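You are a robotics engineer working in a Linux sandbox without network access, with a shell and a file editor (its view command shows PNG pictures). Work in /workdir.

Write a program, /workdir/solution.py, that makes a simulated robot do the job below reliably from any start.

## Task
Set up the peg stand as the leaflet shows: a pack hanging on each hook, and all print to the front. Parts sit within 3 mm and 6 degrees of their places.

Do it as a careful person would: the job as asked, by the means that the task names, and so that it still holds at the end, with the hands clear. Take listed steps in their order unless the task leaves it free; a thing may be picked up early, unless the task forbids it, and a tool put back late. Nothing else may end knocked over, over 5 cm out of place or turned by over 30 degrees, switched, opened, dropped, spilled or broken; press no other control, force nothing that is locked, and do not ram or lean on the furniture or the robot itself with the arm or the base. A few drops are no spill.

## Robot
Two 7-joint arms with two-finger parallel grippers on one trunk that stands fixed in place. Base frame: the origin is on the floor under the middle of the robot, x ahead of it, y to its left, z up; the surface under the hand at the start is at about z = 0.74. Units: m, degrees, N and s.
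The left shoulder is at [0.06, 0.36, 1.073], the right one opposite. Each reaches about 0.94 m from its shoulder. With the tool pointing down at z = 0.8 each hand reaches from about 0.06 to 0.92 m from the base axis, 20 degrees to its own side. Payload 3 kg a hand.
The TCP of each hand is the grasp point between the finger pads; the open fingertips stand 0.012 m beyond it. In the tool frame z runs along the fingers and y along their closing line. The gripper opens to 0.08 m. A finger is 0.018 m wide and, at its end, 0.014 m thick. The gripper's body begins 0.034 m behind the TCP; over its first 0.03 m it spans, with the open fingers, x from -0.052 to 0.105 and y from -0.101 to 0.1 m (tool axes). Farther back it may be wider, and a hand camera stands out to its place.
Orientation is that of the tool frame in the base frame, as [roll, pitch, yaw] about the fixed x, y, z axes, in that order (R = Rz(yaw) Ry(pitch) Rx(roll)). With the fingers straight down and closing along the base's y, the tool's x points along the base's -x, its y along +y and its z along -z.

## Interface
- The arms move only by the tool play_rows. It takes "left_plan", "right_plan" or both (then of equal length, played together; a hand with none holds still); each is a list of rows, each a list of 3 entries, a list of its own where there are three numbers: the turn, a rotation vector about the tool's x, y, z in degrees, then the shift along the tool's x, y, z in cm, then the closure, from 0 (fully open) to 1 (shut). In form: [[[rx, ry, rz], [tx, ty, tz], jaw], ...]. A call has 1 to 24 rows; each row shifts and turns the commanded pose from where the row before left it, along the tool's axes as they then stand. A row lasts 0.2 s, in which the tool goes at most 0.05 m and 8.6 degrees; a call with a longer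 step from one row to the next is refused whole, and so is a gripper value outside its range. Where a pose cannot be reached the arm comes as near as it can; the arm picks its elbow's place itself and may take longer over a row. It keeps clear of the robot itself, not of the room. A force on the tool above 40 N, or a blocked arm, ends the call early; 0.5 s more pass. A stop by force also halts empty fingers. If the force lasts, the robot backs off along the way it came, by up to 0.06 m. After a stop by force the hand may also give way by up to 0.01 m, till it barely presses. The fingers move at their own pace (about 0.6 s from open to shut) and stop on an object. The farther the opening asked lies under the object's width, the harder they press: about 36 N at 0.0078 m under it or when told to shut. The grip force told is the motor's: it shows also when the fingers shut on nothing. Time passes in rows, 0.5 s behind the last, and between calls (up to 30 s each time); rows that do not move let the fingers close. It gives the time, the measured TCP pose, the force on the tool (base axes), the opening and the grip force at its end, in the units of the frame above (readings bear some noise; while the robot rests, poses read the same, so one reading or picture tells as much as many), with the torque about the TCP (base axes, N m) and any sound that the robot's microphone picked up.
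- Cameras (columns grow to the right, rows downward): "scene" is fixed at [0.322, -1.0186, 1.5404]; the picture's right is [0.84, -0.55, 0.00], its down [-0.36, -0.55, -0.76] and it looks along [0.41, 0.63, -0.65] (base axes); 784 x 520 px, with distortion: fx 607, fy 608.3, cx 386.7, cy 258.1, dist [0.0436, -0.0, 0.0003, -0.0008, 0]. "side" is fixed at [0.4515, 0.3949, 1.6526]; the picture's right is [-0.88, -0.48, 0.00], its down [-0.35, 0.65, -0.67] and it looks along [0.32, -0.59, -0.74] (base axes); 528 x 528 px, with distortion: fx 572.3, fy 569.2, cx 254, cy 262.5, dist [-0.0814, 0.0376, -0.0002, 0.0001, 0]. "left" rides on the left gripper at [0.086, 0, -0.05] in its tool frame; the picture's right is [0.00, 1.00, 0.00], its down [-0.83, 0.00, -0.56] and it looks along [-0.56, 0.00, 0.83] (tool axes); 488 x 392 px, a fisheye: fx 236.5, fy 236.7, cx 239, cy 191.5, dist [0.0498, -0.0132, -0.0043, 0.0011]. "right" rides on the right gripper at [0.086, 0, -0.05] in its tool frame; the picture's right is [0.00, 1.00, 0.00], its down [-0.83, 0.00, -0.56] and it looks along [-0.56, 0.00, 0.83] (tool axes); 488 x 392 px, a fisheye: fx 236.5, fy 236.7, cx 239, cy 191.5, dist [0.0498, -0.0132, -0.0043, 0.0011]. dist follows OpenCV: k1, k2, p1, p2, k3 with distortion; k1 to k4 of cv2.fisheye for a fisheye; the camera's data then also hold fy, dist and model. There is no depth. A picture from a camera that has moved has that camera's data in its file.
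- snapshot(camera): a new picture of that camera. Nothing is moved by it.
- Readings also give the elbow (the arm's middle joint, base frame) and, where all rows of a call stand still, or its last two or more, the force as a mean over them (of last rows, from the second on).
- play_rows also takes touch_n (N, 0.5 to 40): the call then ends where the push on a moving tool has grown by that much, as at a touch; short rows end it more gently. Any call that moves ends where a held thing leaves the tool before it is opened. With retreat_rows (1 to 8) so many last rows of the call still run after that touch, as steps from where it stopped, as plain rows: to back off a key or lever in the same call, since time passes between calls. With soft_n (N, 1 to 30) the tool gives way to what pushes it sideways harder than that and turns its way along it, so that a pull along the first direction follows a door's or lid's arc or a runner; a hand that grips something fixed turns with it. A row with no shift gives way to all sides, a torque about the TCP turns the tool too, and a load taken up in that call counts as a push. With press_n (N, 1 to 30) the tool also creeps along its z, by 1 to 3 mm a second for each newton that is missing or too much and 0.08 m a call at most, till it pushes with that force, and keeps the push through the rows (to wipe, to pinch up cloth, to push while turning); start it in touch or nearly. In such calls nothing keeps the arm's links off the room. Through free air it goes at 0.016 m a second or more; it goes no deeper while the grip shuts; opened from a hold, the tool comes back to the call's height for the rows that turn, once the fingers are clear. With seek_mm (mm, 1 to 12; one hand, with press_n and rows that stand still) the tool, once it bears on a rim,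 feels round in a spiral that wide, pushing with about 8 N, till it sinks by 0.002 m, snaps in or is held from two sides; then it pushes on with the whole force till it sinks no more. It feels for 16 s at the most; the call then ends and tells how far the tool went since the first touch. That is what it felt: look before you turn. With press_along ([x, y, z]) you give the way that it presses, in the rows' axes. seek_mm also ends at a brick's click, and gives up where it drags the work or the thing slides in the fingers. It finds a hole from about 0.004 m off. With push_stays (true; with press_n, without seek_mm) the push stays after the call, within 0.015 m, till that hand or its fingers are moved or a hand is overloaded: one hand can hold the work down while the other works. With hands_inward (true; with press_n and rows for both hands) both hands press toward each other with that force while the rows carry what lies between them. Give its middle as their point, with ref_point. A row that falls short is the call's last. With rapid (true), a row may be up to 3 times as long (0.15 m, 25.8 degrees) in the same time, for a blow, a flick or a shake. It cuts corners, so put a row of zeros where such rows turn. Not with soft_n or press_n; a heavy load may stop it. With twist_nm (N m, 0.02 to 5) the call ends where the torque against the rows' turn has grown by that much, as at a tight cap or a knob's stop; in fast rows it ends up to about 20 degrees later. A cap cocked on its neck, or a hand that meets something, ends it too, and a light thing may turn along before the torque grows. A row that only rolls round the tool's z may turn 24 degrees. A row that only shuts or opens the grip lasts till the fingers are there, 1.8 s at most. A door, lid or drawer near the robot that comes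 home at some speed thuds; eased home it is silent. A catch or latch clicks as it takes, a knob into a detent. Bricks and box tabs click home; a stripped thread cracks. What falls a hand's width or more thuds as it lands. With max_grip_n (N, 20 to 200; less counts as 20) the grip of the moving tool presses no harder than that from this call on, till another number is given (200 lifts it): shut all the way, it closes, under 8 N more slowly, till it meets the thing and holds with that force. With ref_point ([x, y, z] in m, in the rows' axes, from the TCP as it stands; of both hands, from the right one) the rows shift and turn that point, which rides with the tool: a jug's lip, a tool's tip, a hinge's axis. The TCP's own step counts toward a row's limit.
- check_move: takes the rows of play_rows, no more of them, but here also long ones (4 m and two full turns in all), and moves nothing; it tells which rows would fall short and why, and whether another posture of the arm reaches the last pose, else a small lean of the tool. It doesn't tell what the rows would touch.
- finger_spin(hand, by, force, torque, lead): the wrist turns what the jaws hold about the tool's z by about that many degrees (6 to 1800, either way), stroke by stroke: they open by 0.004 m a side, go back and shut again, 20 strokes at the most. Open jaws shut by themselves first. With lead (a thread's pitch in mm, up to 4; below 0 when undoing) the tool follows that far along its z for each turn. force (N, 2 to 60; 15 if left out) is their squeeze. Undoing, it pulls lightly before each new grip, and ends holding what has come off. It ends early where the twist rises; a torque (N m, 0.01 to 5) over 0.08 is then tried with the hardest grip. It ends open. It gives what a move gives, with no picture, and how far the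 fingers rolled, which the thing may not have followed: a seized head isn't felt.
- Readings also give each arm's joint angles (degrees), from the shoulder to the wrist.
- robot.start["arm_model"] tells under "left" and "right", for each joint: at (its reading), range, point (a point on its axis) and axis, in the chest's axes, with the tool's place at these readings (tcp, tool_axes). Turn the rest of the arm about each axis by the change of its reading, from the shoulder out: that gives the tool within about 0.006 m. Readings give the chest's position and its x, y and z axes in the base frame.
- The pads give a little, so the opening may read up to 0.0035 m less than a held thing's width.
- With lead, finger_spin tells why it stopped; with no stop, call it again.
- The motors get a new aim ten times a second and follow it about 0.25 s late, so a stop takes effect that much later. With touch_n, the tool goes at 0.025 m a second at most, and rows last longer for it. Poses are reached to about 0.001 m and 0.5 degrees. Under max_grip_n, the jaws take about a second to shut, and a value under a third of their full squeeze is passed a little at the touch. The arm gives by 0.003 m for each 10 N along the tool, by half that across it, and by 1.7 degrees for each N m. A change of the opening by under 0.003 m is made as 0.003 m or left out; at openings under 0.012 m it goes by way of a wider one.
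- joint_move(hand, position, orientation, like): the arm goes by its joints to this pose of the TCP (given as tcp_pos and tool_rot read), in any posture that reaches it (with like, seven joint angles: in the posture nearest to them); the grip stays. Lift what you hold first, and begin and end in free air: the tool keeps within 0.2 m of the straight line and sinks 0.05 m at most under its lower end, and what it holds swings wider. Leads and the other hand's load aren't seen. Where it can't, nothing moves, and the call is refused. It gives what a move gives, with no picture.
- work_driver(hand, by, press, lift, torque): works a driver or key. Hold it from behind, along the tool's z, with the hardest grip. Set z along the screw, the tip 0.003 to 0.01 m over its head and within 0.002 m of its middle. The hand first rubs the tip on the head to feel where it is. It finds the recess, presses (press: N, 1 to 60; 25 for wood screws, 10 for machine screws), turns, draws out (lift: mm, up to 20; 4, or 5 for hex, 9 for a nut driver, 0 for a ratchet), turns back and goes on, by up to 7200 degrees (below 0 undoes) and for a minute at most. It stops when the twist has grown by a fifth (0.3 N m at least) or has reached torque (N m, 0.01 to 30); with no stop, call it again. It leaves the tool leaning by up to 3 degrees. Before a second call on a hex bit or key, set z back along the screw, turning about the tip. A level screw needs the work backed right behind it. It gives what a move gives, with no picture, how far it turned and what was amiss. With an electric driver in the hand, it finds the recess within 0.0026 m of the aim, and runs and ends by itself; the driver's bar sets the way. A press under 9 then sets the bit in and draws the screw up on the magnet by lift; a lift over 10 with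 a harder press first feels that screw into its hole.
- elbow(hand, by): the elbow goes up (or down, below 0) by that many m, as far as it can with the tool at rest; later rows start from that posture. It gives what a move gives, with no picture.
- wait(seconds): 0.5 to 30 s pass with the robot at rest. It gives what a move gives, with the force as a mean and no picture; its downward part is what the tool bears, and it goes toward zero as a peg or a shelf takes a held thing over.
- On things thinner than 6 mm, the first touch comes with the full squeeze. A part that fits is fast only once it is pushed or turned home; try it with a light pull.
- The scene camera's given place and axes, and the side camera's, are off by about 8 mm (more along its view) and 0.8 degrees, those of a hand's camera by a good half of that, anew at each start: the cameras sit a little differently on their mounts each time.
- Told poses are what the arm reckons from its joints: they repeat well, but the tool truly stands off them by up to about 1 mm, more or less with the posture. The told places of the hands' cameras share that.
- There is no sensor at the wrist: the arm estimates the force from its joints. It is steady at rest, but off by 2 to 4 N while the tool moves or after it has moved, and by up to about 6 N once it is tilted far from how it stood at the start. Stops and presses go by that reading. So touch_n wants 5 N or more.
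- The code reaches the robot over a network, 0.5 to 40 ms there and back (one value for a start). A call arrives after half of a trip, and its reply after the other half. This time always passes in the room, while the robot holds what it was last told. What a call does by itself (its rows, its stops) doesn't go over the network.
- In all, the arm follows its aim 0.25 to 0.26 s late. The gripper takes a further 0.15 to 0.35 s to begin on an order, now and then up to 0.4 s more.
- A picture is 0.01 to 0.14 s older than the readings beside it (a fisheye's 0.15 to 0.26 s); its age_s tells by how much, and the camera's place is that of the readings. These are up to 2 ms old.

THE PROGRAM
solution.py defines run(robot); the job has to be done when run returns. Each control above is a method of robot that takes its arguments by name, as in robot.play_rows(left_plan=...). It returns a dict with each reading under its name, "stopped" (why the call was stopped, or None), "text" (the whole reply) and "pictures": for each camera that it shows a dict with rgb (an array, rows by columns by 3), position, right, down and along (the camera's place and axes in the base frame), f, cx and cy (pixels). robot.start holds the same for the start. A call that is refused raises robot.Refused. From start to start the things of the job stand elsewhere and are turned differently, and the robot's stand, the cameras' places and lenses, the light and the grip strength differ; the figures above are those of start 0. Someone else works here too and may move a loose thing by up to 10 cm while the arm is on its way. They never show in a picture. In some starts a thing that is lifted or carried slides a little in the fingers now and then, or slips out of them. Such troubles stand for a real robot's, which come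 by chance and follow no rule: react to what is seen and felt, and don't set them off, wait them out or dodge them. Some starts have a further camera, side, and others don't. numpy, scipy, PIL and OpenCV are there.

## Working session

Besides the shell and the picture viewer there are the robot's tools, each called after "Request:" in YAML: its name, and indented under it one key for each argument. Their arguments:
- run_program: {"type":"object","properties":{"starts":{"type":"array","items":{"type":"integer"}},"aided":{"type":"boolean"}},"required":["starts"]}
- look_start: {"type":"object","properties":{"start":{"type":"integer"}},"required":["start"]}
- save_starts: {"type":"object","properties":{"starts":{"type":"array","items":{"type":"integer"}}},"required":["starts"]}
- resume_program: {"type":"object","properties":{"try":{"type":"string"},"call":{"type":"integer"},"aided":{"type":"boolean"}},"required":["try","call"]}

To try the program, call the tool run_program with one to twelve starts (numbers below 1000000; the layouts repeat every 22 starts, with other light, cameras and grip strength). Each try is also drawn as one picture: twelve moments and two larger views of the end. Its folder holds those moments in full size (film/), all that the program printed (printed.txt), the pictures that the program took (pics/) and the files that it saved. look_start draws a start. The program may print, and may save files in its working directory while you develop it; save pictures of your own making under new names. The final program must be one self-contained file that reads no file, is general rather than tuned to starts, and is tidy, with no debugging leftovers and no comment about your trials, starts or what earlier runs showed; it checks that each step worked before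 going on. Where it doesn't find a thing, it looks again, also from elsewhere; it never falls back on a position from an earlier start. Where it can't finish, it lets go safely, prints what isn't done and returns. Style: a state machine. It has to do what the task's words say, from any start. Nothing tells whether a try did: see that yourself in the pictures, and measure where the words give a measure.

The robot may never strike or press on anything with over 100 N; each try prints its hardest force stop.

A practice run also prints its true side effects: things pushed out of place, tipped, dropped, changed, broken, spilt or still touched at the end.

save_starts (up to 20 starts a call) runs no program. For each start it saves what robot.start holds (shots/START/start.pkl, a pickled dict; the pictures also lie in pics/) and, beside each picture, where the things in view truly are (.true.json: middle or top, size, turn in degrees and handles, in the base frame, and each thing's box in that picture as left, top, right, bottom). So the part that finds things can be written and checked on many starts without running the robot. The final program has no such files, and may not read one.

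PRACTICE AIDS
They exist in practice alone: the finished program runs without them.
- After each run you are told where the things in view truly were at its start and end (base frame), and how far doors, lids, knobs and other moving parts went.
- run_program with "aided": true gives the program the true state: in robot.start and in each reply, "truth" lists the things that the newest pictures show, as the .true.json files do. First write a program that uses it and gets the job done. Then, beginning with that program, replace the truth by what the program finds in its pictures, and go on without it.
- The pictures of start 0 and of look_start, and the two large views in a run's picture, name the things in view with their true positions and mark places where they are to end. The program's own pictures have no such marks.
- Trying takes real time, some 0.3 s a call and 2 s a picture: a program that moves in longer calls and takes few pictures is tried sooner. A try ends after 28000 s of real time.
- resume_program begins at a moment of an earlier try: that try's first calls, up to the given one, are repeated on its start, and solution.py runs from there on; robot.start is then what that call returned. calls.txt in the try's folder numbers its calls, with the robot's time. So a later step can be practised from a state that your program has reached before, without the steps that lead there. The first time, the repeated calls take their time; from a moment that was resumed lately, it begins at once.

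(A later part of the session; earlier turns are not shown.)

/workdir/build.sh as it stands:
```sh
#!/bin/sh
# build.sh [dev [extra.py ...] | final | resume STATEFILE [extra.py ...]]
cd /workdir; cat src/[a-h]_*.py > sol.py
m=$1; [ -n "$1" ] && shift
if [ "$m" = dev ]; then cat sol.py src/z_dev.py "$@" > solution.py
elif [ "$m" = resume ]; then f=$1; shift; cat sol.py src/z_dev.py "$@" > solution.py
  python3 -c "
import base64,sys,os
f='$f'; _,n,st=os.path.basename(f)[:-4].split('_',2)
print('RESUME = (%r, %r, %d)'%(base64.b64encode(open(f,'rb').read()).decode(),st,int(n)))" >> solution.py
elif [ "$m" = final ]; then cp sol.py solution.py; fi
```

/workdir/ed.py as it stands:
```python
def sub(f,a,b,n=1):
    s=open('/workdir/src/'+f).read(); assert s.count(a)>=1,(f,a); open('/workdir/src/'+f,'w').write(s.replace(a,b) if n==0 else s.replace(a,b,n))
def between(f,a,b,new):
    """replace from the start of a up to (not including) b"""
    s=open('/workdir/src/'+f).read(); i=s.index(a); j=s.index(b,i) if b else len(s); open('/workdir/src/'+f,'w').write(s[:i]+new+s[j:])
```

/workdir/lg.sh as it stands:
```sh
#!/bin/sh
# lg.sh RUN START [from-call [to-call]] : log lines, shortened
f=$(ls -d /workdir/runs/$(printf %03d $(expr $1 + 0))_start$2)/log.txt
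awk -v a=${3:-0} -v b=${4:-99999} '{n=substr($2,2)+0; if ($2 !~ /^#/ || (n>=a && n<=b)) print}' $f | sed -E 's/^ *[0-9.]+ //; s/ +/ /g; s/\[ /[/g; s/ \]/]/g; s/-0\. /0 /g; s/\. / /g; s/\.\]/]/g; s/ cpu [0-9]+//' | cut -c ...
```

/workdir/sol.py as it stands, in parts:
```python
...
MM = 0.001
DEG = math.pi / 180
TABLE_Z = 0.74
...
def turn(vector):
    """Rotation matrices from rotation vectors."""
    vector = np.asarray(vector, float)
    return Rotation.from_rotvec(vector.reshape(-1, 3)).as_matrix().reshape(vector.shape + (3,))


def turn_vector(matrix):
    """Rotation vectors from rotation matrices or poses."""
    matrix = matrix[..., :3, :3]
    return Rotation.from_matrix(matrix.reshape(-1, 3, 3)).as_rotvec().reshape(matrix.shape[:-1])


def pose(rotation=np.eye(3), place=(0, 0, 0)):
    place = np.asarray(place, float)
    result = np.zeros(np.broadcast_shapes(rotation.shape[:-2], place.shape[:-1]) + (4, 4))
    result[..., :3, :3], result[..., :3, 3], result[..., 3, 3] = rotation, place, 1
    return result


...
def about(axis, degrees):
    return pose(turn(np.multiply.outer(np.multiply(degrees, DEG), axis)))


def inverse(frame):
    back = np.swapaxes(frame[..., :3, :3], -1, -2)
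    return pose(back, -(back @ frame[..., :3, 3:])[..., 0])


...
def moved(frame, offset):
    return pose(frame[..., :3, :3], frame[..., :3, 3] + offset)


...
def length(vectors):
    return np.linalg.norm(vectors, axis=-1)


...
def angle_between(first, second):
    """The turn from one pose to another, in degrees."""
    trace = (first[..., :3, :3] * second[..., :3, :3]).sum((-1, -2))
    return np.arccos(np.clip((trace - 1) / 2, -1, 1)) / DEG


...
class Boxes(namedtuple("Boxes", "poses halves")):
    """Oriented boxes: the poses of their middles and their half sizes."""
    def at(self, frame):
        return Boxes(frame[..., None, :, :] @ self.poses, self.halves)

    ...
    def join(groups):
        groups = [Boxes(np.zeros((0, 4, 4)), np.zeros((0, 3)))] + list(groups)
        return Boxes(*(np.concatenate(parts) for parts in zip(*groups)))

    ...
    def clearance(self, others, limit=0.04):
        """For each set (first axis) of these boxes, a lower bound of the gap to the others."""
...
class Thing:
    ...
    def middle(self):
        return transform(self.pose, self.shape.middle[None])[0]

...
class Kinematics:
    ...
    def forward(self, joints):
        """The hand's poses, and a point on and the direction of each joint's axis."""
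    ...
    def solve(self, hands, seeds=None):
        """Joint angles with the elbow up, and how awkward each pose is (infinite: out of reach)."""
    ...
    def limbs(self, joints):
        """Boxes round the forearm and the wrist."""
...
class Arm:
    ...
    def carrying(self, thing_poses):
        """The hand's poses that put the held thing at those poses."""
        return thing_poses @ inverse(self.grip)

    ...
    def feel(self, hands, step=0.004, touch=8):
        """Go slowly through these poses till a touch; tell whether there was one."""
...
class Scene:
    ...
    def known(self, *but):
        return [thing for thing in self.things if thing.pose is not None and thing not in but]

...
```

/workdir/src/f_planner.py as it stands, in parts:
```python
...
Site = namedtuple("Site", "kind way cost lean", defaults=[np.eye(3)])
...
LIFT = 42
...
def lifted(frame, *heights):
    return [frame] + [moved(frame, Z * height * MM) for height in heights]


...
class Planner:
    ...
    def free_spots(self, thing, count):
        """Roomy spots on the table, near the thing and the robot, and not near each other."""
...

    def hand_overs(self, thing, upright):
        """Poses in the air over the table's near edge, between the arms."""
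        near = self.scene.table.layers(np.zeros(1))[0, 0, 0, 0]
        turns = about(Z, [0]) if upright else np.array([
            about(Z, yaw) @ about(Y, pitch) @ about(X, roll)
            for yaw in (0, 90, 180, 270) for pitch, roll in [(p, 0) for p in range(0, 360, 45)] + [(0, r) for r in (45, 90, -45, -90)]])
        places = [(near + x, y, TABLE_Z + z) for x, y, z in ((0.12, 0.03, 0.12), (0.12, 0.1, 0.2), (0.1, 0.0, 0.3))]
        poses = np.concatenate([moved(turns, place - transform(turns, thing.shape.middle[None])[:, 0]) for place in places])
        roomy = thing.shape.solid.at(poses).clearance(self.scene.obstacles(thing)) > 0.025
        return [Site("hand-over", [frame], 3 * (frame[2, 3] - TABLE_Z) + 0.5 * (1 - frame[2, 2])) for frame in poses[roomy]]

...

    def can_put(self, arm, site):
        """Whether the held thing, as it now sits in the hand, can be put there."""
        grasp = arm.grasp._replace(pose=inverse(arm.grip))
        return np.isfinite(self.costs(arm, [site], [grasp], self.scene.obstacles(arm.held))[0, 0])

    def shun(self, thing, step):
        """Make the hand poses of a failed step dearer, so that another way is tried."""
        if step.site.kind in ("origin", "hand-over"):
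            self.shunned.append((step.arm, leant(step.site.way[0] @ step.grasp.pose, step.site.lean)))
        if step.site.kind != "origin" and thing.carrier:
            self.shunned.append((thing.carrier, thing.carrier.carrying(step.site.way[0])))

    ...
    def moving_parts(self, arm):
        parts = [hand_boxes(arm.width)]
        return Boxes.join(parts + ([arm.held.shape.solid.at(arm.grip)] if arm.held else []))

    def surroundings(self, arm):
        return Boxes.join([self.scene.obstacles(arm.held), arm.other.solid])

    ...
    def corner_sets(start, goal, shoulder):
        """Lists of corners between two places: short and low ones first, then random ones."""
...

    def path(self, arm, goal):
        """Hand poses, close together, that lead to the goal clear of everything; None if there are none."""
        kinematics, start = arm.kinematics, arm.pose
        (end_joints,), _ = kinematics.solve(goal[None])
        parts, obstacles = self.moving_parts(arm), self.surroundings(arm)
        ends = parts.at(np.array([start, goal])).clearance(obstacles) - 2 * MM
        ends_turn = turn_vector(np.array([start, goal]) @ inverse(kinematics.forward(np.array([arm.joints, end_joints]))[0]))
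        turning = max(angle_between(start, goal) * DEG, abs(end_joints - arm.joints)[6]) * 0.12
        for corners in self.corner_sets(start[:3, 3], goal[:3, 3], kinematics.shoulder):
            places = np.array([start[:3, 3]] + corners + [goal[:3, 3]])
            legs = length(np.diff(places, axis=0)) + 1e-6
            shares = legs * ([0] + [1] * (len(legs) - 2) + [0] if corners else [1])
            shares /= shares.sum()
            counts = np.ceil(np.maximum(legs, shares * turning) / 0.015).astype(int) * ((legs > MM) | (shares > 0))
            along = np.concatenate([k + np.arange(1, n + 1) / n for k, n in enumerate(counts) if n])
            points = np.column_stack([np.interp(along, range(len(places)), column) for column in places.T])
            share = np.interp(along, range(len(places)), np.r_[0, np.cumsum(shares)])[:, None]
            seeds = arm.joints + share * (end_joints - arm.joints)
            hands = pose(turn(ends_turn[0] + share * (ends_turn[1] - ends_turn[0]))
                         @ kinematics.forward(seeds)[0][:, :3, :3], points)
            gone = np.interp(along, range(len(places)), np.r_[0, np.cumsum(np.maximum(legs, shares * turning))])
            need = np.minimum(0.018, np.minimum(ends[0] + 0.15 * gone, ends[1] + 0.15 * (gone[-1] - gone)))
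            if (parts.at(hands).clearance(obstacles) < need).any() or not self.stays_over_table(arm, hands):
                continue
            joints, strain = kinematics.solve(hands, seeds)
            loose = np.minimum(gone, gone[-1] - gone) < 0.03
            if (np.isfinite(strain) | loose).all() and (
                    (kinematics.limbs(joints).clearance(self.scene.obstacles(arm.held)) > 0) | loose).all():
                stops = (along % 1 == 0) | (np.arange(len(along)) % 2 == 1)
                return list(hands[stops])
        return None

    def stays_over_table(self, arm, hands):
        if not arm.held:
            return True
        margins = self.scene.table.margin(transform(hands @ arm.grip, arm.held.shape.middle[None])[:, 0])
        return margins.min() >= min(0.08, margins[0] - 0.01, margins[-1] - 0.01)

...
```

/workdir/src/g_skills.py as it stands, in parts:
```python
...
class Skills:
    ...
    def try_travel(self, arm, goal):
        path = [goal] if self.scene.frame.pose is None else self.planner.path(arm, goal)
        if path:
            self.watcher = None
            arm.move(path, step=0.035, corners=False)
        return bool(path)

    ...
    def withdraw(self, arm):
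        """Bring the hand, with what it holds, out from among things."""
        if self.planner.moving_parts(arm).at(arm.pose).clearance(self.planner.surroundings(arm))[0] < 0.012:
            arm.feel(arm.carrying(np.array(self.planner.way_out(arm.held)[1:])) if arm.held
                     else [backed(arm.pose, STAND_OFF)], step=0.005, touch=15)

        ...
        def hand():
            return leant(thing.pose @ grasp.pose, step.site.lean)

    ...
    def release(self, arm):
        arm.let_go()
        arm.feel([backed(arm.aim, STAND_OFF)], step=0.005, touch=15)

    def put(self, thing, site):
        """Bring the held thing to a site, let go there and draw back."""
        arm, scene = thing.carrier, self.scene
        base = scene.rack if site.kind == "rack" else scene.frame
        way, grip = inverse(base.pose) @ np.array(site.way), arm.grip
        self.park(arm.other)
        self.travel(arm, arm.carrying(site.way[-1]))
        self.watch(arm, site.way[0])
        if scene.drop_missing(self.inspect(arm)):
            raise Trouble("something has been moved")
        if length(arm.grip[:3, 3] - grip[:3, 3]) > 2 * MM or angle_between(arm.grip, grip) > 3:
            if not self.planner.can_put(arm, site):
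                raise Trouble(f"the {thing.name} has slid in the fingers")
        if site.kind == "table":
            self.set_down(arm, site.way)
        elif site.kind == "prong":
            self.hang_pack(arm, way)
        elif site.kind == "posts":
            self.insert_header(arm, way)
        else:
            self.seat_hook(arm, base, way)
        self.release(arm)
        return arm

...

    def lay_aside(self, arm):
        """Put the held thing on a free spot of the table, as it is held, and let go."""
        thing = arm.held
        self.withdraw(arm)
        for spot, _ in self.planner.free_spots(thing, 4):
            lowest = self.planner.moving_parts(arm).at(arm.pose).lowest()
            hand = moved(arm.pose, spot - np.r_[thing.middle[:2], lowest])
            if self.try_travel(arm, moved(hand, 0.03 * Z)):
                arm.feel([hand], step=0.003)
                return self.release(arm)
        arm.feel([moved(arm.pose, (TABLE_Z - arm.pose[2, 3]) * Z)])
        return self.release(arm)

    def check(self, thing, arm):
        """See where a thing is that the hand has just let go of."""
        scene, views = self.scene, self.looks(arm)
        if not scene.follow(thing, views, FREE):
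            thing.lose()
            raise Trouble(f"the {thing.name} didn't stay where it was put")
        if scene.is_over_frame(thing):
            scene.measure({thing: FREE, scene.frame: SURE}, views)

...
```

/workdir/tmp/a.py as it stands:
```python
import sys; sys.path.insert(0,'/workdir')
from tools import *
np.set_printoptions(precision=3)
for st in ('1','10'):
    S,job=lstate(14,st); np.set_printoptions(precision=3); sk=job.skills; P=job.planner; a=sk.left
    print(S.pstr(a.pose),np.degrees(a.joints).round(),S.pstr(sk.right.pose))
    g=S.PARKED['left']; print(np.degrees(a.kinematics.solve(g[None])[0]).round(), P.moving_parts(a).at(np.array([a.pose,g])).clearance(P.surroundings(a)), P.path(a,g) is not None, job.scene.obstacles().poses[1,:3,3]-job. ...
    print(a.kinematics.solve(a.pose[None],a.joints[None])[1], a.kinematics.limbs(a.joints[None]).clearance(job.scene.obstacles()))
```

```bash
cd /workdir && cat ed.py && cat > tmp/e.py <<'EOF'
import sys; sys.path.insert(0,'/workdir')
from ed import *
between('f_planner.py','    def path(self, arm, goal):','    def stays_over_table','''    def path(self, arm, goal):
        """Hand poses, close together, that lead to the goal clear of everything; None if there are none."""
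        kinematics, start = arm.kinematics, arm.pose
        (end_joints,), _ = kinematics.solve(goal[None])
        parts, obstacles = self.moving_parts(arm), self.surroundings(arm)
        ends_turn = turn_vector(np.array([start, goal]) @ inverse(kinematics.forward(np.array([arm.joints, end_joints]))[0]))
        turning = max(angle_between(start, goal) * DEG, abs(end_joints - arm.joints)[6]) * 0.12
        for corners in self.corner_sets(start[:3, 3], goal[:3, 3], kinematics.shoulder):
            places = np.array([start[:3, 3]] + corners + [goal[:3, 3]])
            legs = length(np.diff(places, axis=0)) + 1e-6
            shares = legs * ([0] + [1] * (len(legs) - 2) + [0] if corners else [1])
            shares /= shares.sum()
            counts = np.ceil(np.maximum(legs, shares * turning) / 0.015).astype(int) * ((legs > MM) | (shares > 0))
            along = np.concatenate([[0]] + [k + np.arange(1, n + 1) / n for k, n in enumerate(counts) if n])
            points = np.column_stack([np.interp(along, range(len(places)), column) for column in places.T])
            share = np.interp(along, range(len(places)), np.r_[0, np.cumsum(shares)])[:, None]
            seeds = arm.joints + share * (end_joints - arm.joints)
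            hands = pose(turn(ends_turn[0] + share * (ends_turn[1] - ends_turn[0]))
                         @ kinematics.forward(seeds)[0][:, :3, :3], points)
            gone = np.interp(along, range(len(places)), np.r_[0, np.cumsum(np.maximum(legs, shares * turning))])
            from_ends = np.array([gone, gone[-1] - gone])
            if self.keeps_gap(parts.at(hands).clearance(obstacles), 0.018, from_ends) and self.stays_over_table(arm, hands):
                joints, strain = kinematics.solve(hands, seeds)
                if ((np.isfinite(strain) | (from_ends.min(0) < 0.03)).all()
                        and self.keeps_gap(kinematics.limbs(joints).clearance(self.scene.obstacles(arm.held)), 0, from_ends)):
                    stops = (along % 1 == 0) | (np.arange(len(along)) % 2 == 0)
                    return list(hands[stops][1:])
        return None

    @staticmethod
    def keeps_gap(gaps, wanted, from_ends):
        """Whether the gaps along a path are as wanted; near an end, the gap that it has there will do."""
        at_ends = gaps[[0, -1], None] - 2 * MM + 0.18 * np.maximum(from_ends - 0.02, 0)
        return (gaps >= np.minimum(wanted, at_ends.min(0))).all()

''')
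sub('g_skills.py','''        if self.planner.moving_parts(arm).at(arm.pose).clearance(self.planner.surroundings(arm))[0] < 0.012:
''','''        near = Boxes.join([thing.solid for thing in self.scene.known(arm.held)] + [arm.other.solid])
        if self.planner.moving_parts(arm).at(arm.pose).clearance(near)[0] < 0.016:
''')
between('g_skills.py','    def lay_aside(self, arm):','    def check(','''    def lay_aside(self, arm):
        """Put the held thing on a free spot of the table, as it is held, and let go."""
        self.withdraw(arm)
        for site in self.planner.lay_downs(arm):
            if self.try_travel(arm, arm.carrying(site.way[-1])):
                break
        lowest = self.planner.moving_parts(arm).at(arm.pose).lowest()
        arm.feel([moved(arm.pose, (TABLE_Z - lowest) * Z)], step=0.003, touch=6)
        self.release(arm)

''')
sub('f_planner.py','''    def hand_overs(self''','''    def lay_downs(self, arm):
        """The best free places on the table for the held thing, tilted as it is now."""
        thing = arm.held
        height = thing.middle[2] - self.moving_parts(arm).at(arm.pose).lowest() + 2 * MM
        turns = about(Z, np.arange(0, 360, 45)) @ moved(thing.pose, -thing.middle)
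        sites = [Site("table", lifted(place, LIFT), cost) for spot, cost in self.free_spots(thing, 5)
                 for place in moved(turns, spot + height * Z)]
        costs = self.costs_as_held(arm, sites)
        return [sites[k] for k in np.argsort(costs)[:5] if np.isfinite(costs[k])]

    def hand_overs(self''')
between('f_planner.py','    def can_put(','    def shun(','''    def costs_as_held(self, arm, sites):
        """What speaks against putting the held thing at each site, as it now sits in the hand."""
        grasp = arm.grasp._replace(pose=inverse(arm.grip))
        return self.costs(arm, sites, [grasp], self.scene.obstacles(arm.held))[:, 0]

''')
sub('g_skills.py','if not self.planner.can_put(arm, site):','if np.isinf(self.planner.costs_as_held(arm, [site])[0]):')
EOF
python3 tmp/e.py && ./build.sh && python3 tmp/a.py && ./build.sh dev
```

```text
def sub(f,a,b,n=1):
    s=open('/workdir/src/'+f).read(); assert s.count(a)>=1,(f,a); open('/workdir/src/'+f,'w').write(s.replace(a,b) if n==0 else s.replace(a,b,n))
def between(f,a,b,new):
    """replace from the start of a up to (not including) b"""
    s=open('/workdir/src/'+f).read(); i=s.index(a); j=s.index(b,i) if b else len(s); open('/workdir/src/'+f,'w').write(s[:i]+new+s[j:])
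(0.8450 0.2301 0.8097)[-180.    12.2   89.9] [  3.  68.   8.  50.   5.  61. -87.] (0.4203 -0.5009 1.1003)[ 179.7    0.1 -179.9]
[[  4. -35.   1. 148.   1.  67.   4.]] [0.013 0.04 ] True [0.    0.635 0.   ]
[0.508] [0.031]
(0.6267 0.5050 1.1112)[179.8 -22.5 -89.8] [ 12.  12. -37. 100.  28.  82.  59.] (0.4199 -0.5006 1.0998)[179.7   0.3 179.9]
[[  4. -35.   1. 148.   1.  67.   4.]] [-0.116  0.04 ] True [0.   0.53 0.  ]
[0.] [-0.27]
```

```bash
cd /workdir && ls runs/014_start10/*.bin | tr '\n' ' ' | sed 's/runs\/014_start10\/state_//g'; echo; W=200 ./lg.sh 14 10 250 280; head -5 runs/014_start10/calls.txt; sed -n 255,262p runs/014_start10/calls.txt | cut -c1-150
```

```text
0027_choose.bin 0027_plan.bin 0043_plan.bin 0067_choose.bin 0067_plan.bin 0083_plan.bin 0112_choose.bin 0112_plan.bin 0128_plan.bin 0162_choose.bin 0162_plan.bin 0178_plan.bin 0202_choose.bin 0202_plan.bin 0217_plan.bin 0233_choose.bin 0233_plan.bin 0250_plan.bin 0267_choose.bin 0267_plan.bin 0277_recover.bin 0283_choose.bin 0283_plan.bin 0299_plan.bin 0315_recover.bin 0320_choose.bin 0320_plan.bin 0327_recover.bin 0332_choose.bin 0332_plan.bin 0345_recover.bin 0349_choose.bin 0350_choose.bin 0350_recover.bin 0351_choose.bin 0351_recover.bin 0352_choose.bin 0352_recover.bin 0353_choose.bin 0353_recover.bin 0354_choose.bin 
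#250 PLAN ('yellow pack', 2)
#250 route prong lean0 right 
#250 PUT ('yellow pack', 2)
#255 follow yellow pack [66] True [1.91, 1.91] moved [0.7 -1.2 0.7 -0.1 -0.5 -0.2] ERR [-0.4 -0.5 0.4] yaw 0.3 tilt 0.5/0
#255 follow hook [66] True [0.57, 0.7] moved [3.2 -5.2 4.7 -2 -2.1 -0.8] ERR [2.3 -6.8 6.5] yaw -0.8 tilt 3.0/1
#257 follow yellow pack [67] True [1.92, 1.9] moved [0 0.1 0 0 0 -0] ERR [-0.4 -0.5 0.4] yaw 0.3 tilt 0.5/0
#257 measure yellow pack [67] met 0.77 moved [0 -0.1 -0.1 0 0 -0.1] ERR [-0.4 -0.5 0.3] yaw 0.2 tilt 0.5/0
#257 measure frame [67] met 0.71 moved [0 0 0 0 0 0] ERR [-0.7 -0.1 0.4] yaw -0.2 tilt 0.3/0
#261 follow yellow pack [68] True [2.01, 1.44] moved [0.4 0.4 0.3 0 -0.4 0.2] ERR [-0.9 -0.1 0.4] yaw 0.2 tilt 0.8/0
#261 measure yellow pack [68] met 0.77 moved [-0.3 -0.2 -0.3 0 0.1 -0.1] ERR [-1.1 -0.3 0] yaw 0.1 tilt 0.7/0
#261 measure frame [68] met 0.59 moved [0 0 0 0 0 0] ERR [-0.9 -0.4 0.5] yaw 0.0 tilt 0.1/0
#265 CHECK ('yellow pack', 2)
#267 follow yellow pack [69] True [1.43, 1.43] moved [1.1 0.1 1.1 0.1 -0.7 0] ERR [-0.8 -0.8 1.4] yaw 0.2 tilt 1.1/1
#267 measure yellow pack [69] met 0.67 moved [0.1 -0.1 0.4 -0.1 0 0] ERR [-0.7 -0.9 1.7] yaw 0.2 tilt 1.1/1
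#267 measure frame [69] met 0.67 moved [0 -0.1 -0.2 0 0.1 -0] ERR [-0.7 -0.6 0.3] yaw 0.0 tilt 0.1/0
#267 CHOOSE ('yellow pack', 2)
#267 PLAN ('header', None)
#267 route origin lean0 left x[0 126 64] from[0 21 98] cam[0 10 -2] | hand-over (0.6250 0.1000 0.9050)[0 0 0] right x[0 0 68] from[0 -67 74] cam[0 7 7] | posts lean0 right 
#267 PICK ('header', None)
#273 follow header [70] True [1.75, 1.86] moved [0 -9.3 0.6 0.1 -0.2 -0.1] ERR [0.6 -9.3 0.1] yaw -0.2 tilt 0.3/0
#277 follow header [71, 70] True [1.94, 1.81] moved [-0.2 -0.1 -0.2 -0.9 -0.2 180] ERR [0.5 -9.4 -0.1] yaw 179.8 tilt 0.3/0
#277 TROUBLE the header has moved
#277 RECOVER ('header', None)
1 2.5 s play_rows
2 3.6 s play_rows
3 4.3 s play_rows
4 4.3 s snapshot
5 7.2 s play_rows
255 396.4 s snapshot
256 398.1 s play_rows
257 398.2 s snapshot
258 399.6 s play_rows
259 402.1 s play_rows
260 402.8 s play_rows
261 402.8 s snapshot
262 404.3 s play_rows
```

```bash
cd /workdir && ./build.sh resume runs/014_start10/state_0267_plan.bin && wc -c solution.py
```

```text
119313 solution.py
```

Request:
resume_program:
  try: "014_start10"
  call: 267
  aided: true

```text
start 10: the program ran to its end; ended at 551 s after 92 calls; force stops 0; side effects: none; picture: runs/015_start10/film.png
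truly, at the start (base frame, m): display hook middle [0.68, 0.115, 0.785], turned -90.0 degrees; pack of hair pins middle [0.632, -0.496, 0.793], turned -39.0 degrees; display hook middle [0.68, 0.05, 0.785], turned -90.0 degrees; pack of hair ties middle [0.564, -0.216, 0.793], turned 95.0 degrees; display hook middle [0.68, -0.015, 0.785], turned -90.0 degrees; pack of hair clips middle [0.579, -0.423, 0.793], turned -3.0 degrees; header board middle [0.845, 0.08, 0.781], turned -90.0 degrees; peg stand frame middle [0.76, -0.25, 0.848], turned -90.0 degrees
truly, at the end (base frame, m): display hook middle [0.77, -0.166, 0.899], turned -90.0 degrees; pack of hair pins middle [0.767, -0.166, 0.839], turned -90.0 degrees; display hook middle [0.77, -0.25, 0.899], turned -90.0 degrees; pack of hair ties middle [0.767, -0.25, 0.839], turned -90.0 degrees; display hook middle [0.77, -0.335, 0.899], turned -90.0 degrees; pack of hair clips middle [0.766, -0.335, 0.839], turned -90.0 degrees; header board middle [0.8, -0.25, 0.975], turned -90.0 degrees
PUT: the header doesn't go into its slots
The stand is set up.
```

```bash
cd /workdir && W=190 ./lg.sh 15 10
```

```text
#267 PLAN ('header', None)
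#267 route origin lean0 left x[0 126 64] from[0 21 98] cam[0 10 -2] | hand-over (0.6250 0.1000 0.9050)[0 0 0] right x[0 0 68] from[0 -67 74] cam[0 7 7] | posts lean0 right 
#267 PICK ('header', None)
#273 follow header [70] True [1.63, 1.92] moved [-0.3 -9.8 0.3 0.1 -0.1 -0.1] ERR [0.3 -9.7 -0.1] yaw -0.3 tilt 0.2/0
#277 follow header [71, 70] True [1.65, 1.65] moved [0.1 8.4 0 0 0.1 0.1] ERR [0.5 -1.4 -0.1] yaw -0.2 tilt 0.1/0
#281 follow header [72, 71, 70] True [1.58, 1.61] moved [0 0.4 0 0 0 0] ERR [0.5 -1 -0.1] yaw -0.2 tilt 0.2/0
#283 jaws left 0 {'max_grip_n': 200} -> 0.0041 F [-2 2.1 3.2]
#285 jaws left 0 {'max_grip_n': 200} -> 0.0041 F [-2.5 0 0.4]
#285 PLAN ('header', None)
#285 route hand-over (0.6250 0.1000 0.9050)[0 0 0] right x[0 0 68] from[0 -67 74] cam[0 7 7] | posts lean0 right 
#285 HAND_OVER ('header', None)
#291 follow header [73, 74] True [1.89, 1.89] moved [0.5 1.5 -1.9 1 -0.4 -0.1] ERR [0.4 -1.1 0.2] yaw -0.0 tilt 1.3/1
#295 follow header [75, 73, 74] True [1.92, 1.91] moved [0 0.3 0.1 0 0 -0] ERR [0.4 -0.9 1.3] yaw -0.1 tilt 1.3/2
#299 follow header [76, 75, 73, 74] True [1.93, 1.91] moved [0.1 0.3 -0.4 0 0 0] ERR [0.6 -0.5 1.9] yaw -0.0 tilt 1.3/2
#303 follow header [77, 76, 75, 73, 74] True [1.94, 1.94] moved [0 0.2 0.1 0 0.1 -0] ERR [0.6 -0.3 2] yaw -0.1 tilt 1.3/2
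#305 jaws right 0 {'max_grip_n': 200} -> 0.0035 F [-3.8 -2.2 0.2]
#307 PLAN ('header', None)
#307 route posts lean0 right 
#307 PUT ('header', None)
#314 follow header [78, 79] True [1.83, 1.82] moved [0.1 1.9 -2.5 1.4 0.2 -0] ERR [0 0.6 0.7] yaw -0.3 tilt 1.4/1
#318 follow header [80, 81] True [1.83, 1.83] moved [0 0.2 0.1 0 0 0] ERR [0 0.8 0.8] yaw -0.3 tilt 1.4/1
#318 measure header [80, 81] met 0.76 moved [0.2 -0.2 -0.4 -0.1 0 -0] ERR [0.3 0.6 0.4] yaw -0.3 tilt 1.4/1
#318 measure frame [80, 81] met 0.82 moved [-0.2 0.1 -0.1 0 0 0] ERR [0.2 -0.1 0.2] yaw -0.1 tilt 0.1/0
#323 follow header [82, 83] True [1.83, 1.82] moved [-0.2 0.3 0.7 0.1 0 0] ERR [0.4 0.7 0.7] yaw -0.3 tilt 0.0/0
#323 measure header [82, 83] met 0.75 moved [0.2 -0.1 0 -0.1 0 -0] ERR [0.6 0.6 0.7] yaw -0.3 tilt 0.1/0
#323 measure frame [82, 83] met 0.79 moved [-0.1 0.1 0 0 0 -0] ERR [0.5 0 0.4] yaw -0.1 tilt 0.1/0
#325 feel right True left [-0.4 0 12.5 -0.5 0.1 -0.1] F [-0.4 -1.4 0.5]
#325 TROUBLE the header doesn't go into its slots
#325 RECOVER ('header', None)
#331 follow header [84, 85] True [1.81, 1.82] moved [-0.2 -1.3 0.3 -1.1 0 -0.1] ERR [-0.1 -0.1 0.7] yaw -0.3 tilt 1.0/1
#331 CHOOSE ('header', None)
#331 PLAN ('header', None)
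#331 route posts lean0 right 
#331 PUT ('header', None)
#338 follow header [86, 87] True [1.74, 1.74] moved [-0.2 0.2 -0.2 0.1 0.2 0] ERR [0.6 0.4 0.8] yaw -0.2 tilt 0.6/0
#342 follow header [88, 89] True [1.74, 1.73] moved [0 0.1 0 0 0 0] ERR [0.6 0.4 0.8] yaw -0.2 tilt 0.6/0
#342 measure header [88, 89] met 0.68 moved [0.1 -0.2 -0.2 0 0.1 -0] ERR [0.8 0.3 0.6] yaw -0.2 tilt 0.6/0
#342 measure frame [88, 89] met 0.80 moved [-0.1 0.1 0 0 0 -0] ERR [0.8 -0.1 0.1] yaw -0.1 tilt 0.0/0
#346 CHECK ('header', None)
#350 follow header [90, 91] True [1.54, 1.59] moved [0.6 -0.1 -0.2 0.1 -0.3 0.3] ERR [1.3 -0.3 0.1] yaw 0.1 tilt 0.4/0
#350 measure header [90, 91] met 0.79 moved [-0.1 -0.1 0.2 0 0 -0] ERR [1.2 -0.4 0.3] yaw 0.1 tilt 0.4/0
#350 measure frame [90, 91] met 0.80 moved [0.2 0 -0.2 0 0 0] ERR [1 -0.1 -0.1] yaw -0.1 tilt 0.1/0
#350 CHOOSE ('header', None)
#350 REVIEW ('header', None)
#358 measure frame [92, 93] met 0.81 moved [-1.1 1 0.3 0.1 0.1 -0] ERR [0 0.7 0.3] yaw -0.1 tilt 0.2/0
#358 follow hook [92, 93] True [1.12, 1.1] moved [-0.2 -0.2 -0.7 0.2 -0.1 0.3] ERR [0 0.3 -0.3] yaw -0.3 tilt 2.1/1
#358 follow hook [92, 93] True [0.86, 1.13] moved [-3.8 5.5 -5.7 2.5 -0.8 3.4] ERR [-0.2 -0.8 0.1] yaw 2.4 tilt 2.6/1
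#358 follow hook [92, 93] True [1.14, 1.13] moved [-1.9 0 0.4 0.3 -1.1 1.3] ERR [0 -0.8 0.7] yaw 3.0 tilt 1.5/1
#358 follow red pack [92, 93] True [1.3, 1.29] moved [-0.5 -0.7 2 -0.3 -0.2 -0.1] ERR [-0.7 1 1.7] yaw -0.3 tilt 1.4/1
#358 follow blue pack [92, 93] True [1.48, 1.47] moved [0.3 -0.7 0.3 -0.3 -0.4 0.5] ERR [-0.3 0.1 0.5] yaw 0.3 tilt 1.3/1
#358 follow yellow pack [92, 93] True [1.67, 1.68] moved [-0.7 -0.1 -1 -0.4 -0.1 -0.2] ERR [-1 0.7 0.6] yaw -0.2 tilt 1.0/1
#358 follow header [92, 93] True [1.58, 1.48] moved [1.2 -0.3 -1.4 -0.1 2 -0.2] ERR [2.7 0.1 -0.8] yaw -0.1 tilt 1.6/0
#358 measure hook [92, 93] met 0.64 moved [0.1 -0.1 -0.2 -0.1 0 -0] ERR [0.2 0.2 -0.5] yaw -0.4 tilt 2.1/1
#358 measure hook [92, 93] met 0.54 moved [0.4 -0.2 -0.3 -0.4 0.2 -0.7] ERR [0.1 -0.7 -0.1] yaw 1.8 tilt 2.4/1
#358 measure hook [92, 93] met 0.60 moved [0.1 0.1 -0.1 0 0.3 -0.1] ERR [0.1 -0.7 0.8] yaw 2.9 tilt 1.2/1
#358 measure red pack [92, 93] met 0.58 moved [0.6 0.3 -1.1 0.1 0 0] ERR [-0.1 1.2 0.6] yaw -0.3 tilt 1.4/1
#358 measure blue pack [92, 93] met 0.55 moved [0.1 0 -0.1 0 0 -0] ERR [-0.1 0.1 0.3] yaw 0.3 tilt 1.3/1
#358 measure yellow pack [92, 93] met 0.73 moved [0.3 -0.2 -0.8 0 0.1 -0.1] ERR [-0.6 0.5 -0.2] yaw -0.3 tilt 0.9/1
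#358 measure header [92, 93] met 0.69 moved [-0.2 0.3 0.5 0 -1.1 0.1] ERR [1.9 0.3 -0.3] yaw 0.0 tilt 0.5/0
#358 measure frame [92, 93] met 0.82 moved [0 0 0.1 0 0 -0] ERR [-0.1 0.7 0.3] yaw -0.1 tilt 0.1/0
#358 FINISH ('header', None)
#359 END [('red pack', array([3.2, -0.1, 0.8, -0.4, -1.5, -0.1])), ('blue pack', array([3.3, -0.5, 0.6, -0.3, -1.4, 0.4])), ('yellow pack', array([1.6, 0.1, 0.2, -0.3, -1 , -0.1])), ('header
```

View /workdir/runs/015_start10/film.png

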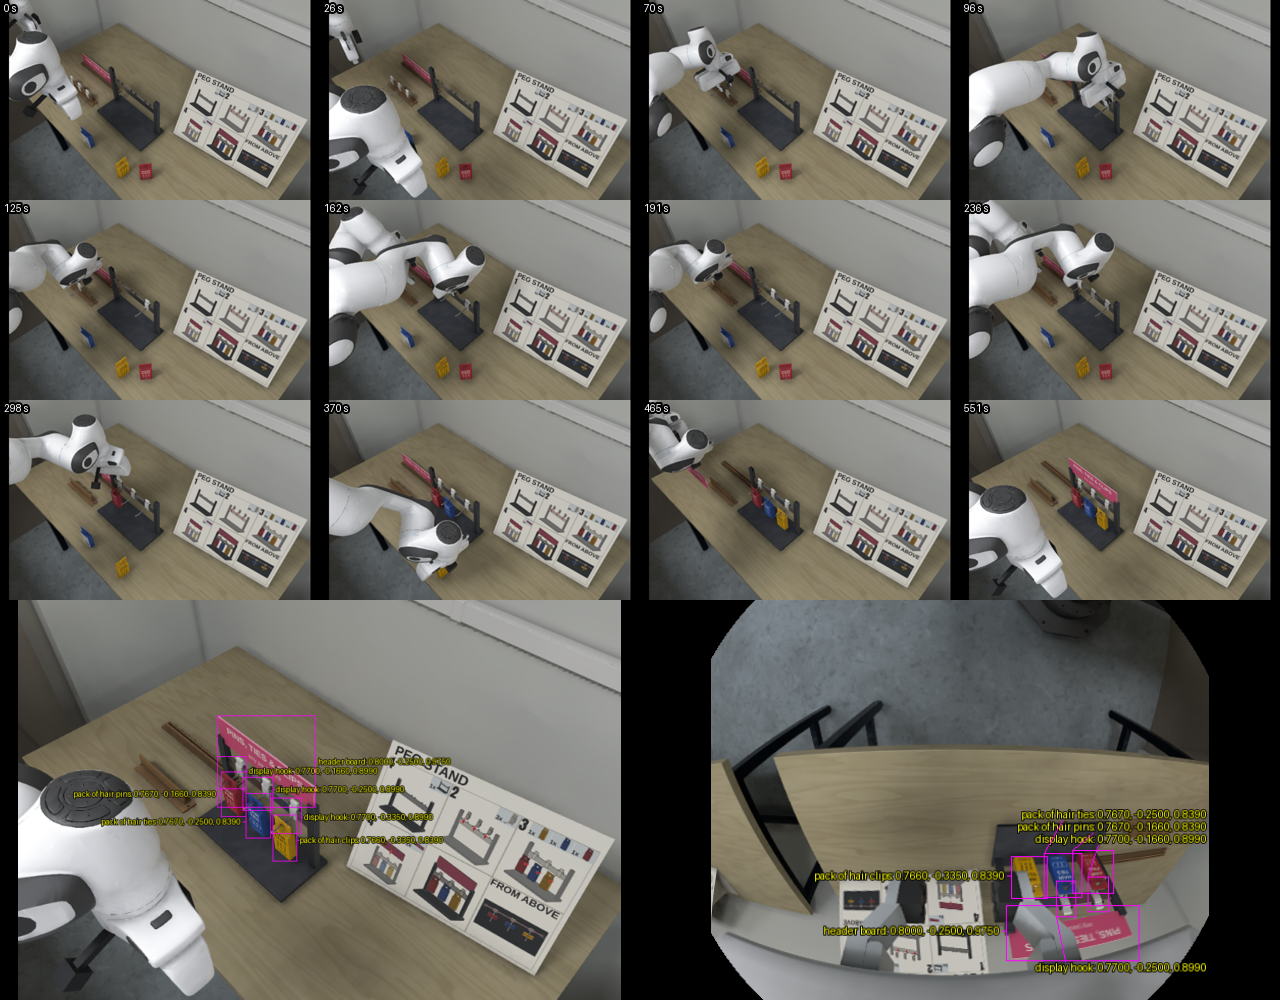

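```bash
cd /workdir && sed -n 1,336p src/c_vision.py
```

```text
# ---------------------------------------------------------------- pictures

def ramp(values, zero_at, one_at):
    return np.clip((values - zero_at) / (one_at - zero_at), 0, 1)


def colour_share(colour, a, b, light):
    """How much pixels look like a colour, from red-green, blue-green and log brightness.

    All three are taken relative to the table's wood, which removes the camera's own cast.
    """
    if colour == "wood":
        return ramp(np.hypot(a, b), 0.04, 0.02) * ramp(light, -1.1, -0.8)
    if colour == "red":
        return ramp(a, 0.10, 0.18) * ramp(b - 0.27 * a, 0.045, 0.015) * ramp(b, -0.05, -0.02)
    if colour == "blue":
        return ramp(b, 0.13, 0.19) * ramp(a, -0.01, -0.04)
    if colour == "yellow":
        return ramp(b, -0.08, -0.16) * ramp(a + 0.6 * b, 0.03, 0)
    if colour == "pink":
        return ramp(a, 0.07, 0.14) * ramp(b - 0.27 * a, 0.015, 0.045)
    if colour == "pale":
        return ramp(a, 0.005, 0.03) * ramp(a, 0.19, 0.12) * ramp(b - 0.27 * a, 0.015, 0.04)
    if colour == "title":
        return np.maximum(colour_share("pink", a, b, light), 0.8 * ramp(b - 0.27 * a, 0.02, 0.04) * ramp(a, 0, 0.03))
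    if colour == "brown":
        return ramp(a, 0.02, 0.045) * ramp(a, 0.17, 0.13) * ramp(b, 0, -0.02) * ramp(b, -0.14, -0.1)
    grey = ramp(a, 0.03, 0.005) * ramp(b, 0.02, 0.04) * ramp(b, 0.17, 0.13)
    level = light - 8 * (b - 0.08)
    if colour == "dark":
        return np.maximum(grey * ramp(level, -0.35, -0.55), ramp(light, -1.0, -1.3))
    if colour == "label":
        return grey * ramp(level, -0.7, -0.45)
    white = grey * ramp(level, -0.3, -0.05)
    if colour == "paper":
        return np.maximum(white, 0.6 * (1 - colour_share("wood", a, b, light)))
    return white


WHITES = {"white", "label"}


def widened(depth):
    return cv2.dilate(np.isfinite(depth).astype(np.uint8), np.ones((5, 5))) > 0


def small_pose(step):
    return pose(turn(step[3:]), step[:3])


class Camera:
    """A hand camera: its fisheye lens, its wood colour, and what is known of its mount."""

    def __init__(self, picture, hand):
        self.focal = np.array([picture["f"], picture["fy"]])
        self.centre = np.array([picture["cx"], picture["cy"]])
        self.bend = np.array(picture["dist"], float)
        self.size = picture["rgb"].shape[1::-1]
        axes = np.array([picture["right"], picture["down"], picture["along"]]).T
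        self.told_mount = inverse(hand) @ pose(turn(turn_vector(axes)), picture["position"])
        self.mount_error = np.zeros(6)
        self.mount_information = np.diag(np.array([4 * MM, 4 * MM, 7 * MM] + [0.6 * DEG] * 3) ** -2)
        self.rays = self._rays()
        self.usable = (self.rays[..., 2] > math.cos(60 * DEG)) & ((self.rays @ self.told_mount[2, :3]) > 0.26)
        self.wood = self._wood(picture["rgb"], hand @ self.told_mount)

    @property
    def mount(self):
        return self.told_mount @ small_pose(self.mount_error)

    def _stretch(self, angle):
        square = angle * angle
        k = [float(value) for value in self.bend]
        return 1 + square * (k[0] + square * (k[1] + square * (k[2] + square * k[3])))

    def _rays(self):
        flat = (np.dstack(np.meshgrid(*map(np.arange, self.size))) - self.centre) / self.focal
        angle = bent = length(flat)
        for _ in range(8):
            angle = bent / self._stretch(angle)
        return np.dstack([unit(flat) * np.sin(angle)[..., None], np.cos(angle)])

    def _wood(self, rgb, frame):
        """The commonest colour at table height ahead of the camera."""
        rays = self.rays @ frame[:3, :3].T
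        ahead = rays[..., 0] / np.maximum(-rays[..., 2], 1e-6)
        pixels = cv2.blur(rgb, (5, 5))[self.usable & (ahead > 0.35) & (ahead < 1.5)].astype(float) + 1
        shares = pixels / pixels.sum(1, keepdims=True)
        guesses = shares[::len(shares) // 60]
        warm = guesses[:, 0] - guesses[:, 2] > 0.03
        near = [length(shares - guess) < 0.012 for guess in (guesses[warm] if warm.any() else guesses)]
        return np.median(pixels[max(near, key=np.sum)], axis=0)

    def project(self, points):
        """Pixels of points in the camera's own axes."""
        off_axis = np.hypot(points[..., 0], points[..., 1]) + 1e-9
        angle = np.minimum(np.arctan2(off_axis, points[..., 2]), 1.5)
        scale = (angle * self._stretch(angle) / off_axis)[..., None]
        return points[..., :2] * scale * self.focal.astype(points.dtype) + self.centre.astype(points.dtype)

    def index(self, pixels):
        """Row and column of pixels; those outside fall on the border, which is never usable."""
        whole = (pixels + 0.5).astype(int)
        return np.clip(whole[..., 1], 0, self.size[1] - 1), np.clip(whole[..., 0], 0, self.size[0] - 1)


class View:
    """One picture, with the pose of the hand that took it and boxes round the robot's parts in it."""

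    def __init__(self, camera, rgb, hand, robot_parts):
        self.camera, self.hand = camera, hand
        self.error = np.zeros(6)
        self.image = cv2.GaussianBlur(rgb.astype(np.float32), (0, 0), 0.6)
        relative = cv2.GaussianBlur(self.image, (0, 0), 0.7) / camera.wood.astype(np.float32) + 0.02
        total = relative.sum(-1)
        red, green, blue = np.moveaxis(relative, -1, 0) / total
        self.features = red - green, blue - green, np.log(total / 3)
        self.robot_parts = robot_parts
        self.shares = {}

    @property
    def frame(self):
        return self.hand @ self.camera.mount @ small_pose(self.error)

    def project(self, points):
        return self.camera.project(transform(inverse(self.frame), points))

    def share(self, colour):
        if colour not in self.shares:
            self.shares[colour] = colour_share(colour, *self.features)
        return self.shares[colour]

    def depth(self, boxes):
        """For each pixel the distance to the nearest of the boxes."""
        rays = self.camera.rays[::2, ::2]
        result = np.full(rays.shape[:2], np.inf, np.float32)
        for frame, half in zip(*boxes.at(inverse(self.frame))):
            distance, radius = length(frame[:3, 3]), length(half)
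            cone = rays @ frame[:3, 3] > (math.sqrt(distance ** 2 - radius ** 2) if distance > radius else -1)
            hit = Boxes(frame[None], half[None]).entry(np.zeros(3), rays[cone])
            result[cone] = np.minimum(result[cone], hit)
        return cv2.resize(result, self.camera.size, interpolation=cv2.INTER_NEAREST)

    def free_depth(self, boxes):
        """The same, widened a little and zero at the lens' rim; and the pixels that show the robot."""
        own = self.depth(self.robot_parts)
        depth = cv2.erode(np.minimum(self.depth(boxes), own).clip(0, 9), np.ones((3, 3)))
        depth[~self.camera.usable] = 0
        depth[:3] = depth[-3:] = depth[:, :3] = depth[:, -3:] = 0
        return depth, widened(own)


# ---------------------------------------------------------------- finding by colour

class Evidence:
    """What some pictures say for and against poses of one shape among other known things."""

    def __init__(self, shape, views, others, table=None):
        self.shape, self.views, self.sights = shape, views, []
        solids = Boxes.join(other.solid for other in others)
        for view in views:
            depth, doubtful = view.free_depth(solids)
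            if table is not None:
                doubtful |= ~table.fills(view) & (depth > 5)
            maps = []
            for colour in shape.palette:
                kin = {colour, "paper"} | (WHITES if colour in WHITES else set())
                alike = Boxes.join(other.solid for other in others if kin & set(other.shape.palette))
                taken = widened(view.depth(alike))
                value = 2 * view.share(colour) - 1
                unsure = taken | (doubtful if colour in WHITES | {"dark", "paper"} else False)
                maps.append(np.where(unsure & (value > 0), 0.2 * value, value))
            self.sights.append((view, np.array(maps), depth))

    def weigh(self, poses, stride=1, prints_only=False):
        """For each pose: pixels that fit less pixels that don't, and pixels in sight."""
        shape = self.shape
        chosen = abs(shape.normals[:, 0]) > 0.9 if prints_only else slice(None, None, stride)
        points, normals = shape.points[chosen].astype(np.float32), shape.normals[chosen]
        score, seen = np.zeros((2, len(poses)))
        for view, maps, depth in self.sights:
            relative = inverse(view.frame) @ poses
            local = transform(relative.astype(np.float32), points)
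            distance = np.sqrt(np.einsum("nmi,nmi->nm", local, local))
            cosine = (inverse(relative)[:, :3, 3] @ normals.T - (points * normals).sum(1)) / distance
            row, column = view.camera.index(view.camera.project(local))
            area = stride * shape.areas[chosen] * view.camera.focal.prod() * cosine / distance ** 2
            area *= (distance < depth[row, column] + 3 * MM) & (cosine > 0.25 * prints_only)
            score += (area * maps[shape.colours[chosen], row, column]).sum(1)
            seen += area.sum(1)
        return score, seen

    def peaks(self, grid, count=3):
        """The places in a grid of points (..., 3) that have the shape's colours in most pictures."""
        total, sighted = np.zeros(grid.shape[:-1]), np.zeros(grid.shape[:-1])
        for view, maps, depth in self.sights:
            row, column = view.camera.index(view.project(grid))
            visible = length(grid - view.frame[:3, 3]) < depth[row, column]
            total += visible * maps.max(0)[row, column]
            sighted += visible
        cell = length(grid[0, 1, 0] - grid[0, 0, 0])
        blur = self.shape.radius / cell / 6
        field = ndimage.gaussian_filter(np.maximum(total / (sighted + 1), 0), (0, blur, blur))
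        tops = (field == ndimage.maximum_filter(field, (len(grid) * 2, 1 + int(6 * blur), 1 + int(6 * blur))))
        tops &= field > max(0.25 * field.max(), 0.01)
        return grid[tops][np.argsort(-field[tops])[:count]]

    def climb(self, poses, spread, rounds=10, tries=24, stride=1):
        """Improve each pose by random steps that start at this spread and shrink."""
        random = np.random.default_rng(0)
        for k in range(rounds):
            size = len(poses), tries, 6
            steps = (random.normal(size=size) * (random.random(size) < 0.6)) @ spread.T * 0.75 ** k
            steps[:, 0] = 0
            pivots = transform(poses, self.shape.middle[None])
            trials = nudged(poses[:, None], steps, pivots)
            scores = self.weigh(trials.reshape(-1, 4, 4), stride)[0].reshape(len(poses), tries)
            poses = trials[np.arange(len(poses)), scores.argmax(1)]
        return poses[np.argsort(-scores.max(1))]

    def best(self, poses, count):
        """The most telling of many poses, none much like a better one."""
        scores = np.concatenate([self.weigh(part, 3)[0] for part in np.array_split(poses, len(poses) // 500 + 1)])
        kept = []
        for candidate in poses[np.argsort(-scores)[:20 * count]]:
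            if all(angle_between(candidate, other) > 25 or length(candidate[:3, 3] - other[:3, 3]) > 0.03
                   for other in kept):
                kept.append(candidate)
        return np.array(kept[:count])

    def facing(self, frame):
        """This pose, or a flipped one if the print clearly speaks for that."""
        flipped = frame @ self.shape.flips
        score, seen = self.weigh(flipped, prints_only=True)
        score[0] += 0.05 * seen[0] + 60
        return flipped[score.argmax()]

    def support(self, frame):
        """From -1 to 1: how well the pixels in sight fit this pose. In shade white may look like wood."""
        score, seen = self.weigh(frame[None])
        return max(score[0] / (seen[0] + 30), -0.1 if "white" in self.shape.palette else -1)


def spread_of(across, up, tilt, yaw):
    """How uncertain a pose is (the root of its covariance), from mm and degrees."""
    return np.diag([across * MM, across * MM, up * MM, tilt * DEG, tilt * DEG, yaw * DEG])


# ---------------------------------------------------------------- measuring by edges

def nearest_edges(image, pixels, normals, reach):
    """How far along each normal the picture has an edge, and how strong that is."""
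    along = np.arange(-reach - 1.5, reach + 1.51, 0.5)
    sideways = np.array([-1.5, -0.5, 0.5, 1.5])[:, None] * (normals[:, ::-1] * [1, -1])[:, None, None]
    spots = pixels[:, None, None] + along[:, None, None] * normals[:, None, None] + sideways
    spots = spots.astype(np.float32).reshape(len(pixels), -1, 2)
    profile = cv2.remap(image, spots[..., 0], spots[..., 1], cv2.INTER_CUBIC).reshape(len(pixels), -1, 4, 3).mean(2)
    slope = length(profile[:, 2:] - profile[:, :-2])
    before, here, after = slope[:, :-2], slope[:, 1:-1], slope[:, 2:]
    merit = here * (here >= before) * (here > after) * np.exp(-(along[2:-2] / reach) ** 2)
    top = np.arange(len(pixels)), merit.argmax(1)
    fine = (before - after)[top] / np.minimum((before - 2 * here + after)[top], -1e-6) / 4
    return along[2:-2][top[1]] + np.clip(fine, -0.25, 0.25), here[top] * (merit[top] > 0)


def edge_errors(view, thing, solids, reach):
    """For a thing's edge points in sight: place, pixels per metre of shift and of thickening, error, weight."""
    shape, eye, axes = thing.shape, view.frame[:3, 3], thing.pose[:3, :3]
    points, ways = transform(thing.pose, shape.edge_points), shape.edge_ways @ axes.T
    radial = unit(np.cross(ways, points - eye)) * shape.edge_radii[:, None]
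    points, outwards = points + radial, shape.edge_outwards @ axes.T + unit(radial)
    pixels = view.project(points)
    chord = view.project(points + ways * shape.spacing) - pixels
    density = np.minimum(length(chord) / 3, 1)
    keep = view.camera.usable[view.camera.index(pixels)] & (np.diff(np.cumsum(density) // 1, prepend=0) > 0)
    keep &= (pixels > 8).all(1) & (pixels < np.subtract(view.camera.size, 8)).all(1)
    keep[keep] = solids.entry(eye, points[keep] - eye) > 0.9995
    points, pixels, normals = points[keep], pixels[keep], unit(chord[keep])[:, ::-1] * [1, -1]
    if not len(points):
        return points, points, *np.zeros((3, 0))
    error, strength = nearest_edges(view.image, pixels, normals, reach)
    gains = np.stack([((view.project(points + 1e-6 * axis) - pixels) * normals).sum(1) / 1e-6 for axis in (X, Y, Z)], 1)
    return points, gains, (gains * outwards[keep]).sum(1), error, ramp(strength, 3, 15)


def fit_edges(priors, views, others, reach=4, calibrate=False):
    """Move things ({thing: spread}) till their edges meet those in the pictures.

    Each of several pictures may be a little off its told place, and its blur may thicken or
    thin a thing. With calibrate the camera's mount is fitted too. Returns for each thing the share of its edge points that were met.
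    """
    things, camera = list(priors), views[0].camera
    first_view = 6 * len(things) + 6
    wobble = np.repeat([0.5 * MM, 0.06 * DEG], 3) * (1 if len(views) > 1 else 1e-3)
    spreads = list(priors.values()) + [np.eye(6) * 1e-7] + [np.diag(wobble)] * len(views)
    sightings = list(itertools.product(enumerate(views), enumerate(things)))
    spreads.append(np.eye(len(sightings)) * 0.3 * MM)
    stiffness = block_diag(*(np.linalg.inv(spread @ spread.T) for spread in spreads))
    mount = slice(first_view - 6, first_view)
    if calibrate:
        stiffness[mount, mount] = camera.mount_information
    travelled = np.zeros(len(stiffness))
    for view in views:
        view.error = np.zeros(6)
    for radius in [r for r in (8, 8, 6, 6, 4, 4, 3, 2) if r <= reach] + [2, 1.5, 1.5]:
        solids = Boxes.join(thing.solid for thing in things + [o for o in others if o not in priors])
        rows = []
        for k, ((v, view), (t, thing)) in enumerate(sightings):
            points, gains, thickening, error, weight = edge_errors(view, thing, Boxes.join([solids, view.robot_parts]), radius)
            jacobian = np.zeros((len(points), len(stiffness)))
            jacobian[:, 6 * t:6 * t + 6] = np.hstack([gains, np.cross(points - thing.middle, gains)])
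            jacobian[:, k - len(sightings)] = thickening
            eye, axes = view.frame[:3, 3], view.frame[:3, :3]
            own = slice(first_view + 6 * v, first_view + 6 * v + 6)
            jacobian[:, own] = jacobian[:, mount] = -np.hstack([gains @ axes, np.cross(points - eye, gains) @ axes])
            rows.append((jacobian, error, weight, np.full(len(points), t)))
        jacobian, error, weight, owner = map(np.concatenate, zip(*rows))
        step = np.zeros(len(stiffness))
        for _ in range(6):
            weighted = jacobian.T * weight / (1 + ((error - jacobian @ step) / (radius / 4)) ** 2) / 0.6 ** 2
            normal = weighted @ jacobian + stiffness
            step = np.linalg.solve(normal, weighted @ error - stiffness @ travelled)
        travelled[:-len(sightings)] += step[:-len(sightings)]
        for t, thing in enumerate(things):
            thing.pose = nudged(thing.pose, step[6 * t:6 * t + 6], thing.middle)
        camera.mount_error = camera.mount_error + step[mount]
        for v, view in enumerate(views):
            view.error = view.error + step[first_view + 6 * v:first_view + 6 * v + 6]
    if calibrate:
        camera.mount_information = np.linalg.inv(np.linalg.inv(normal)[mount, mount])
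    met = weight * (abs(error - jacobian @ step) < 0.8)
    return {thing: met[owner == t].sum() / ((owner == t).sum() + 5) for t, thing in enumerate(things)}
```

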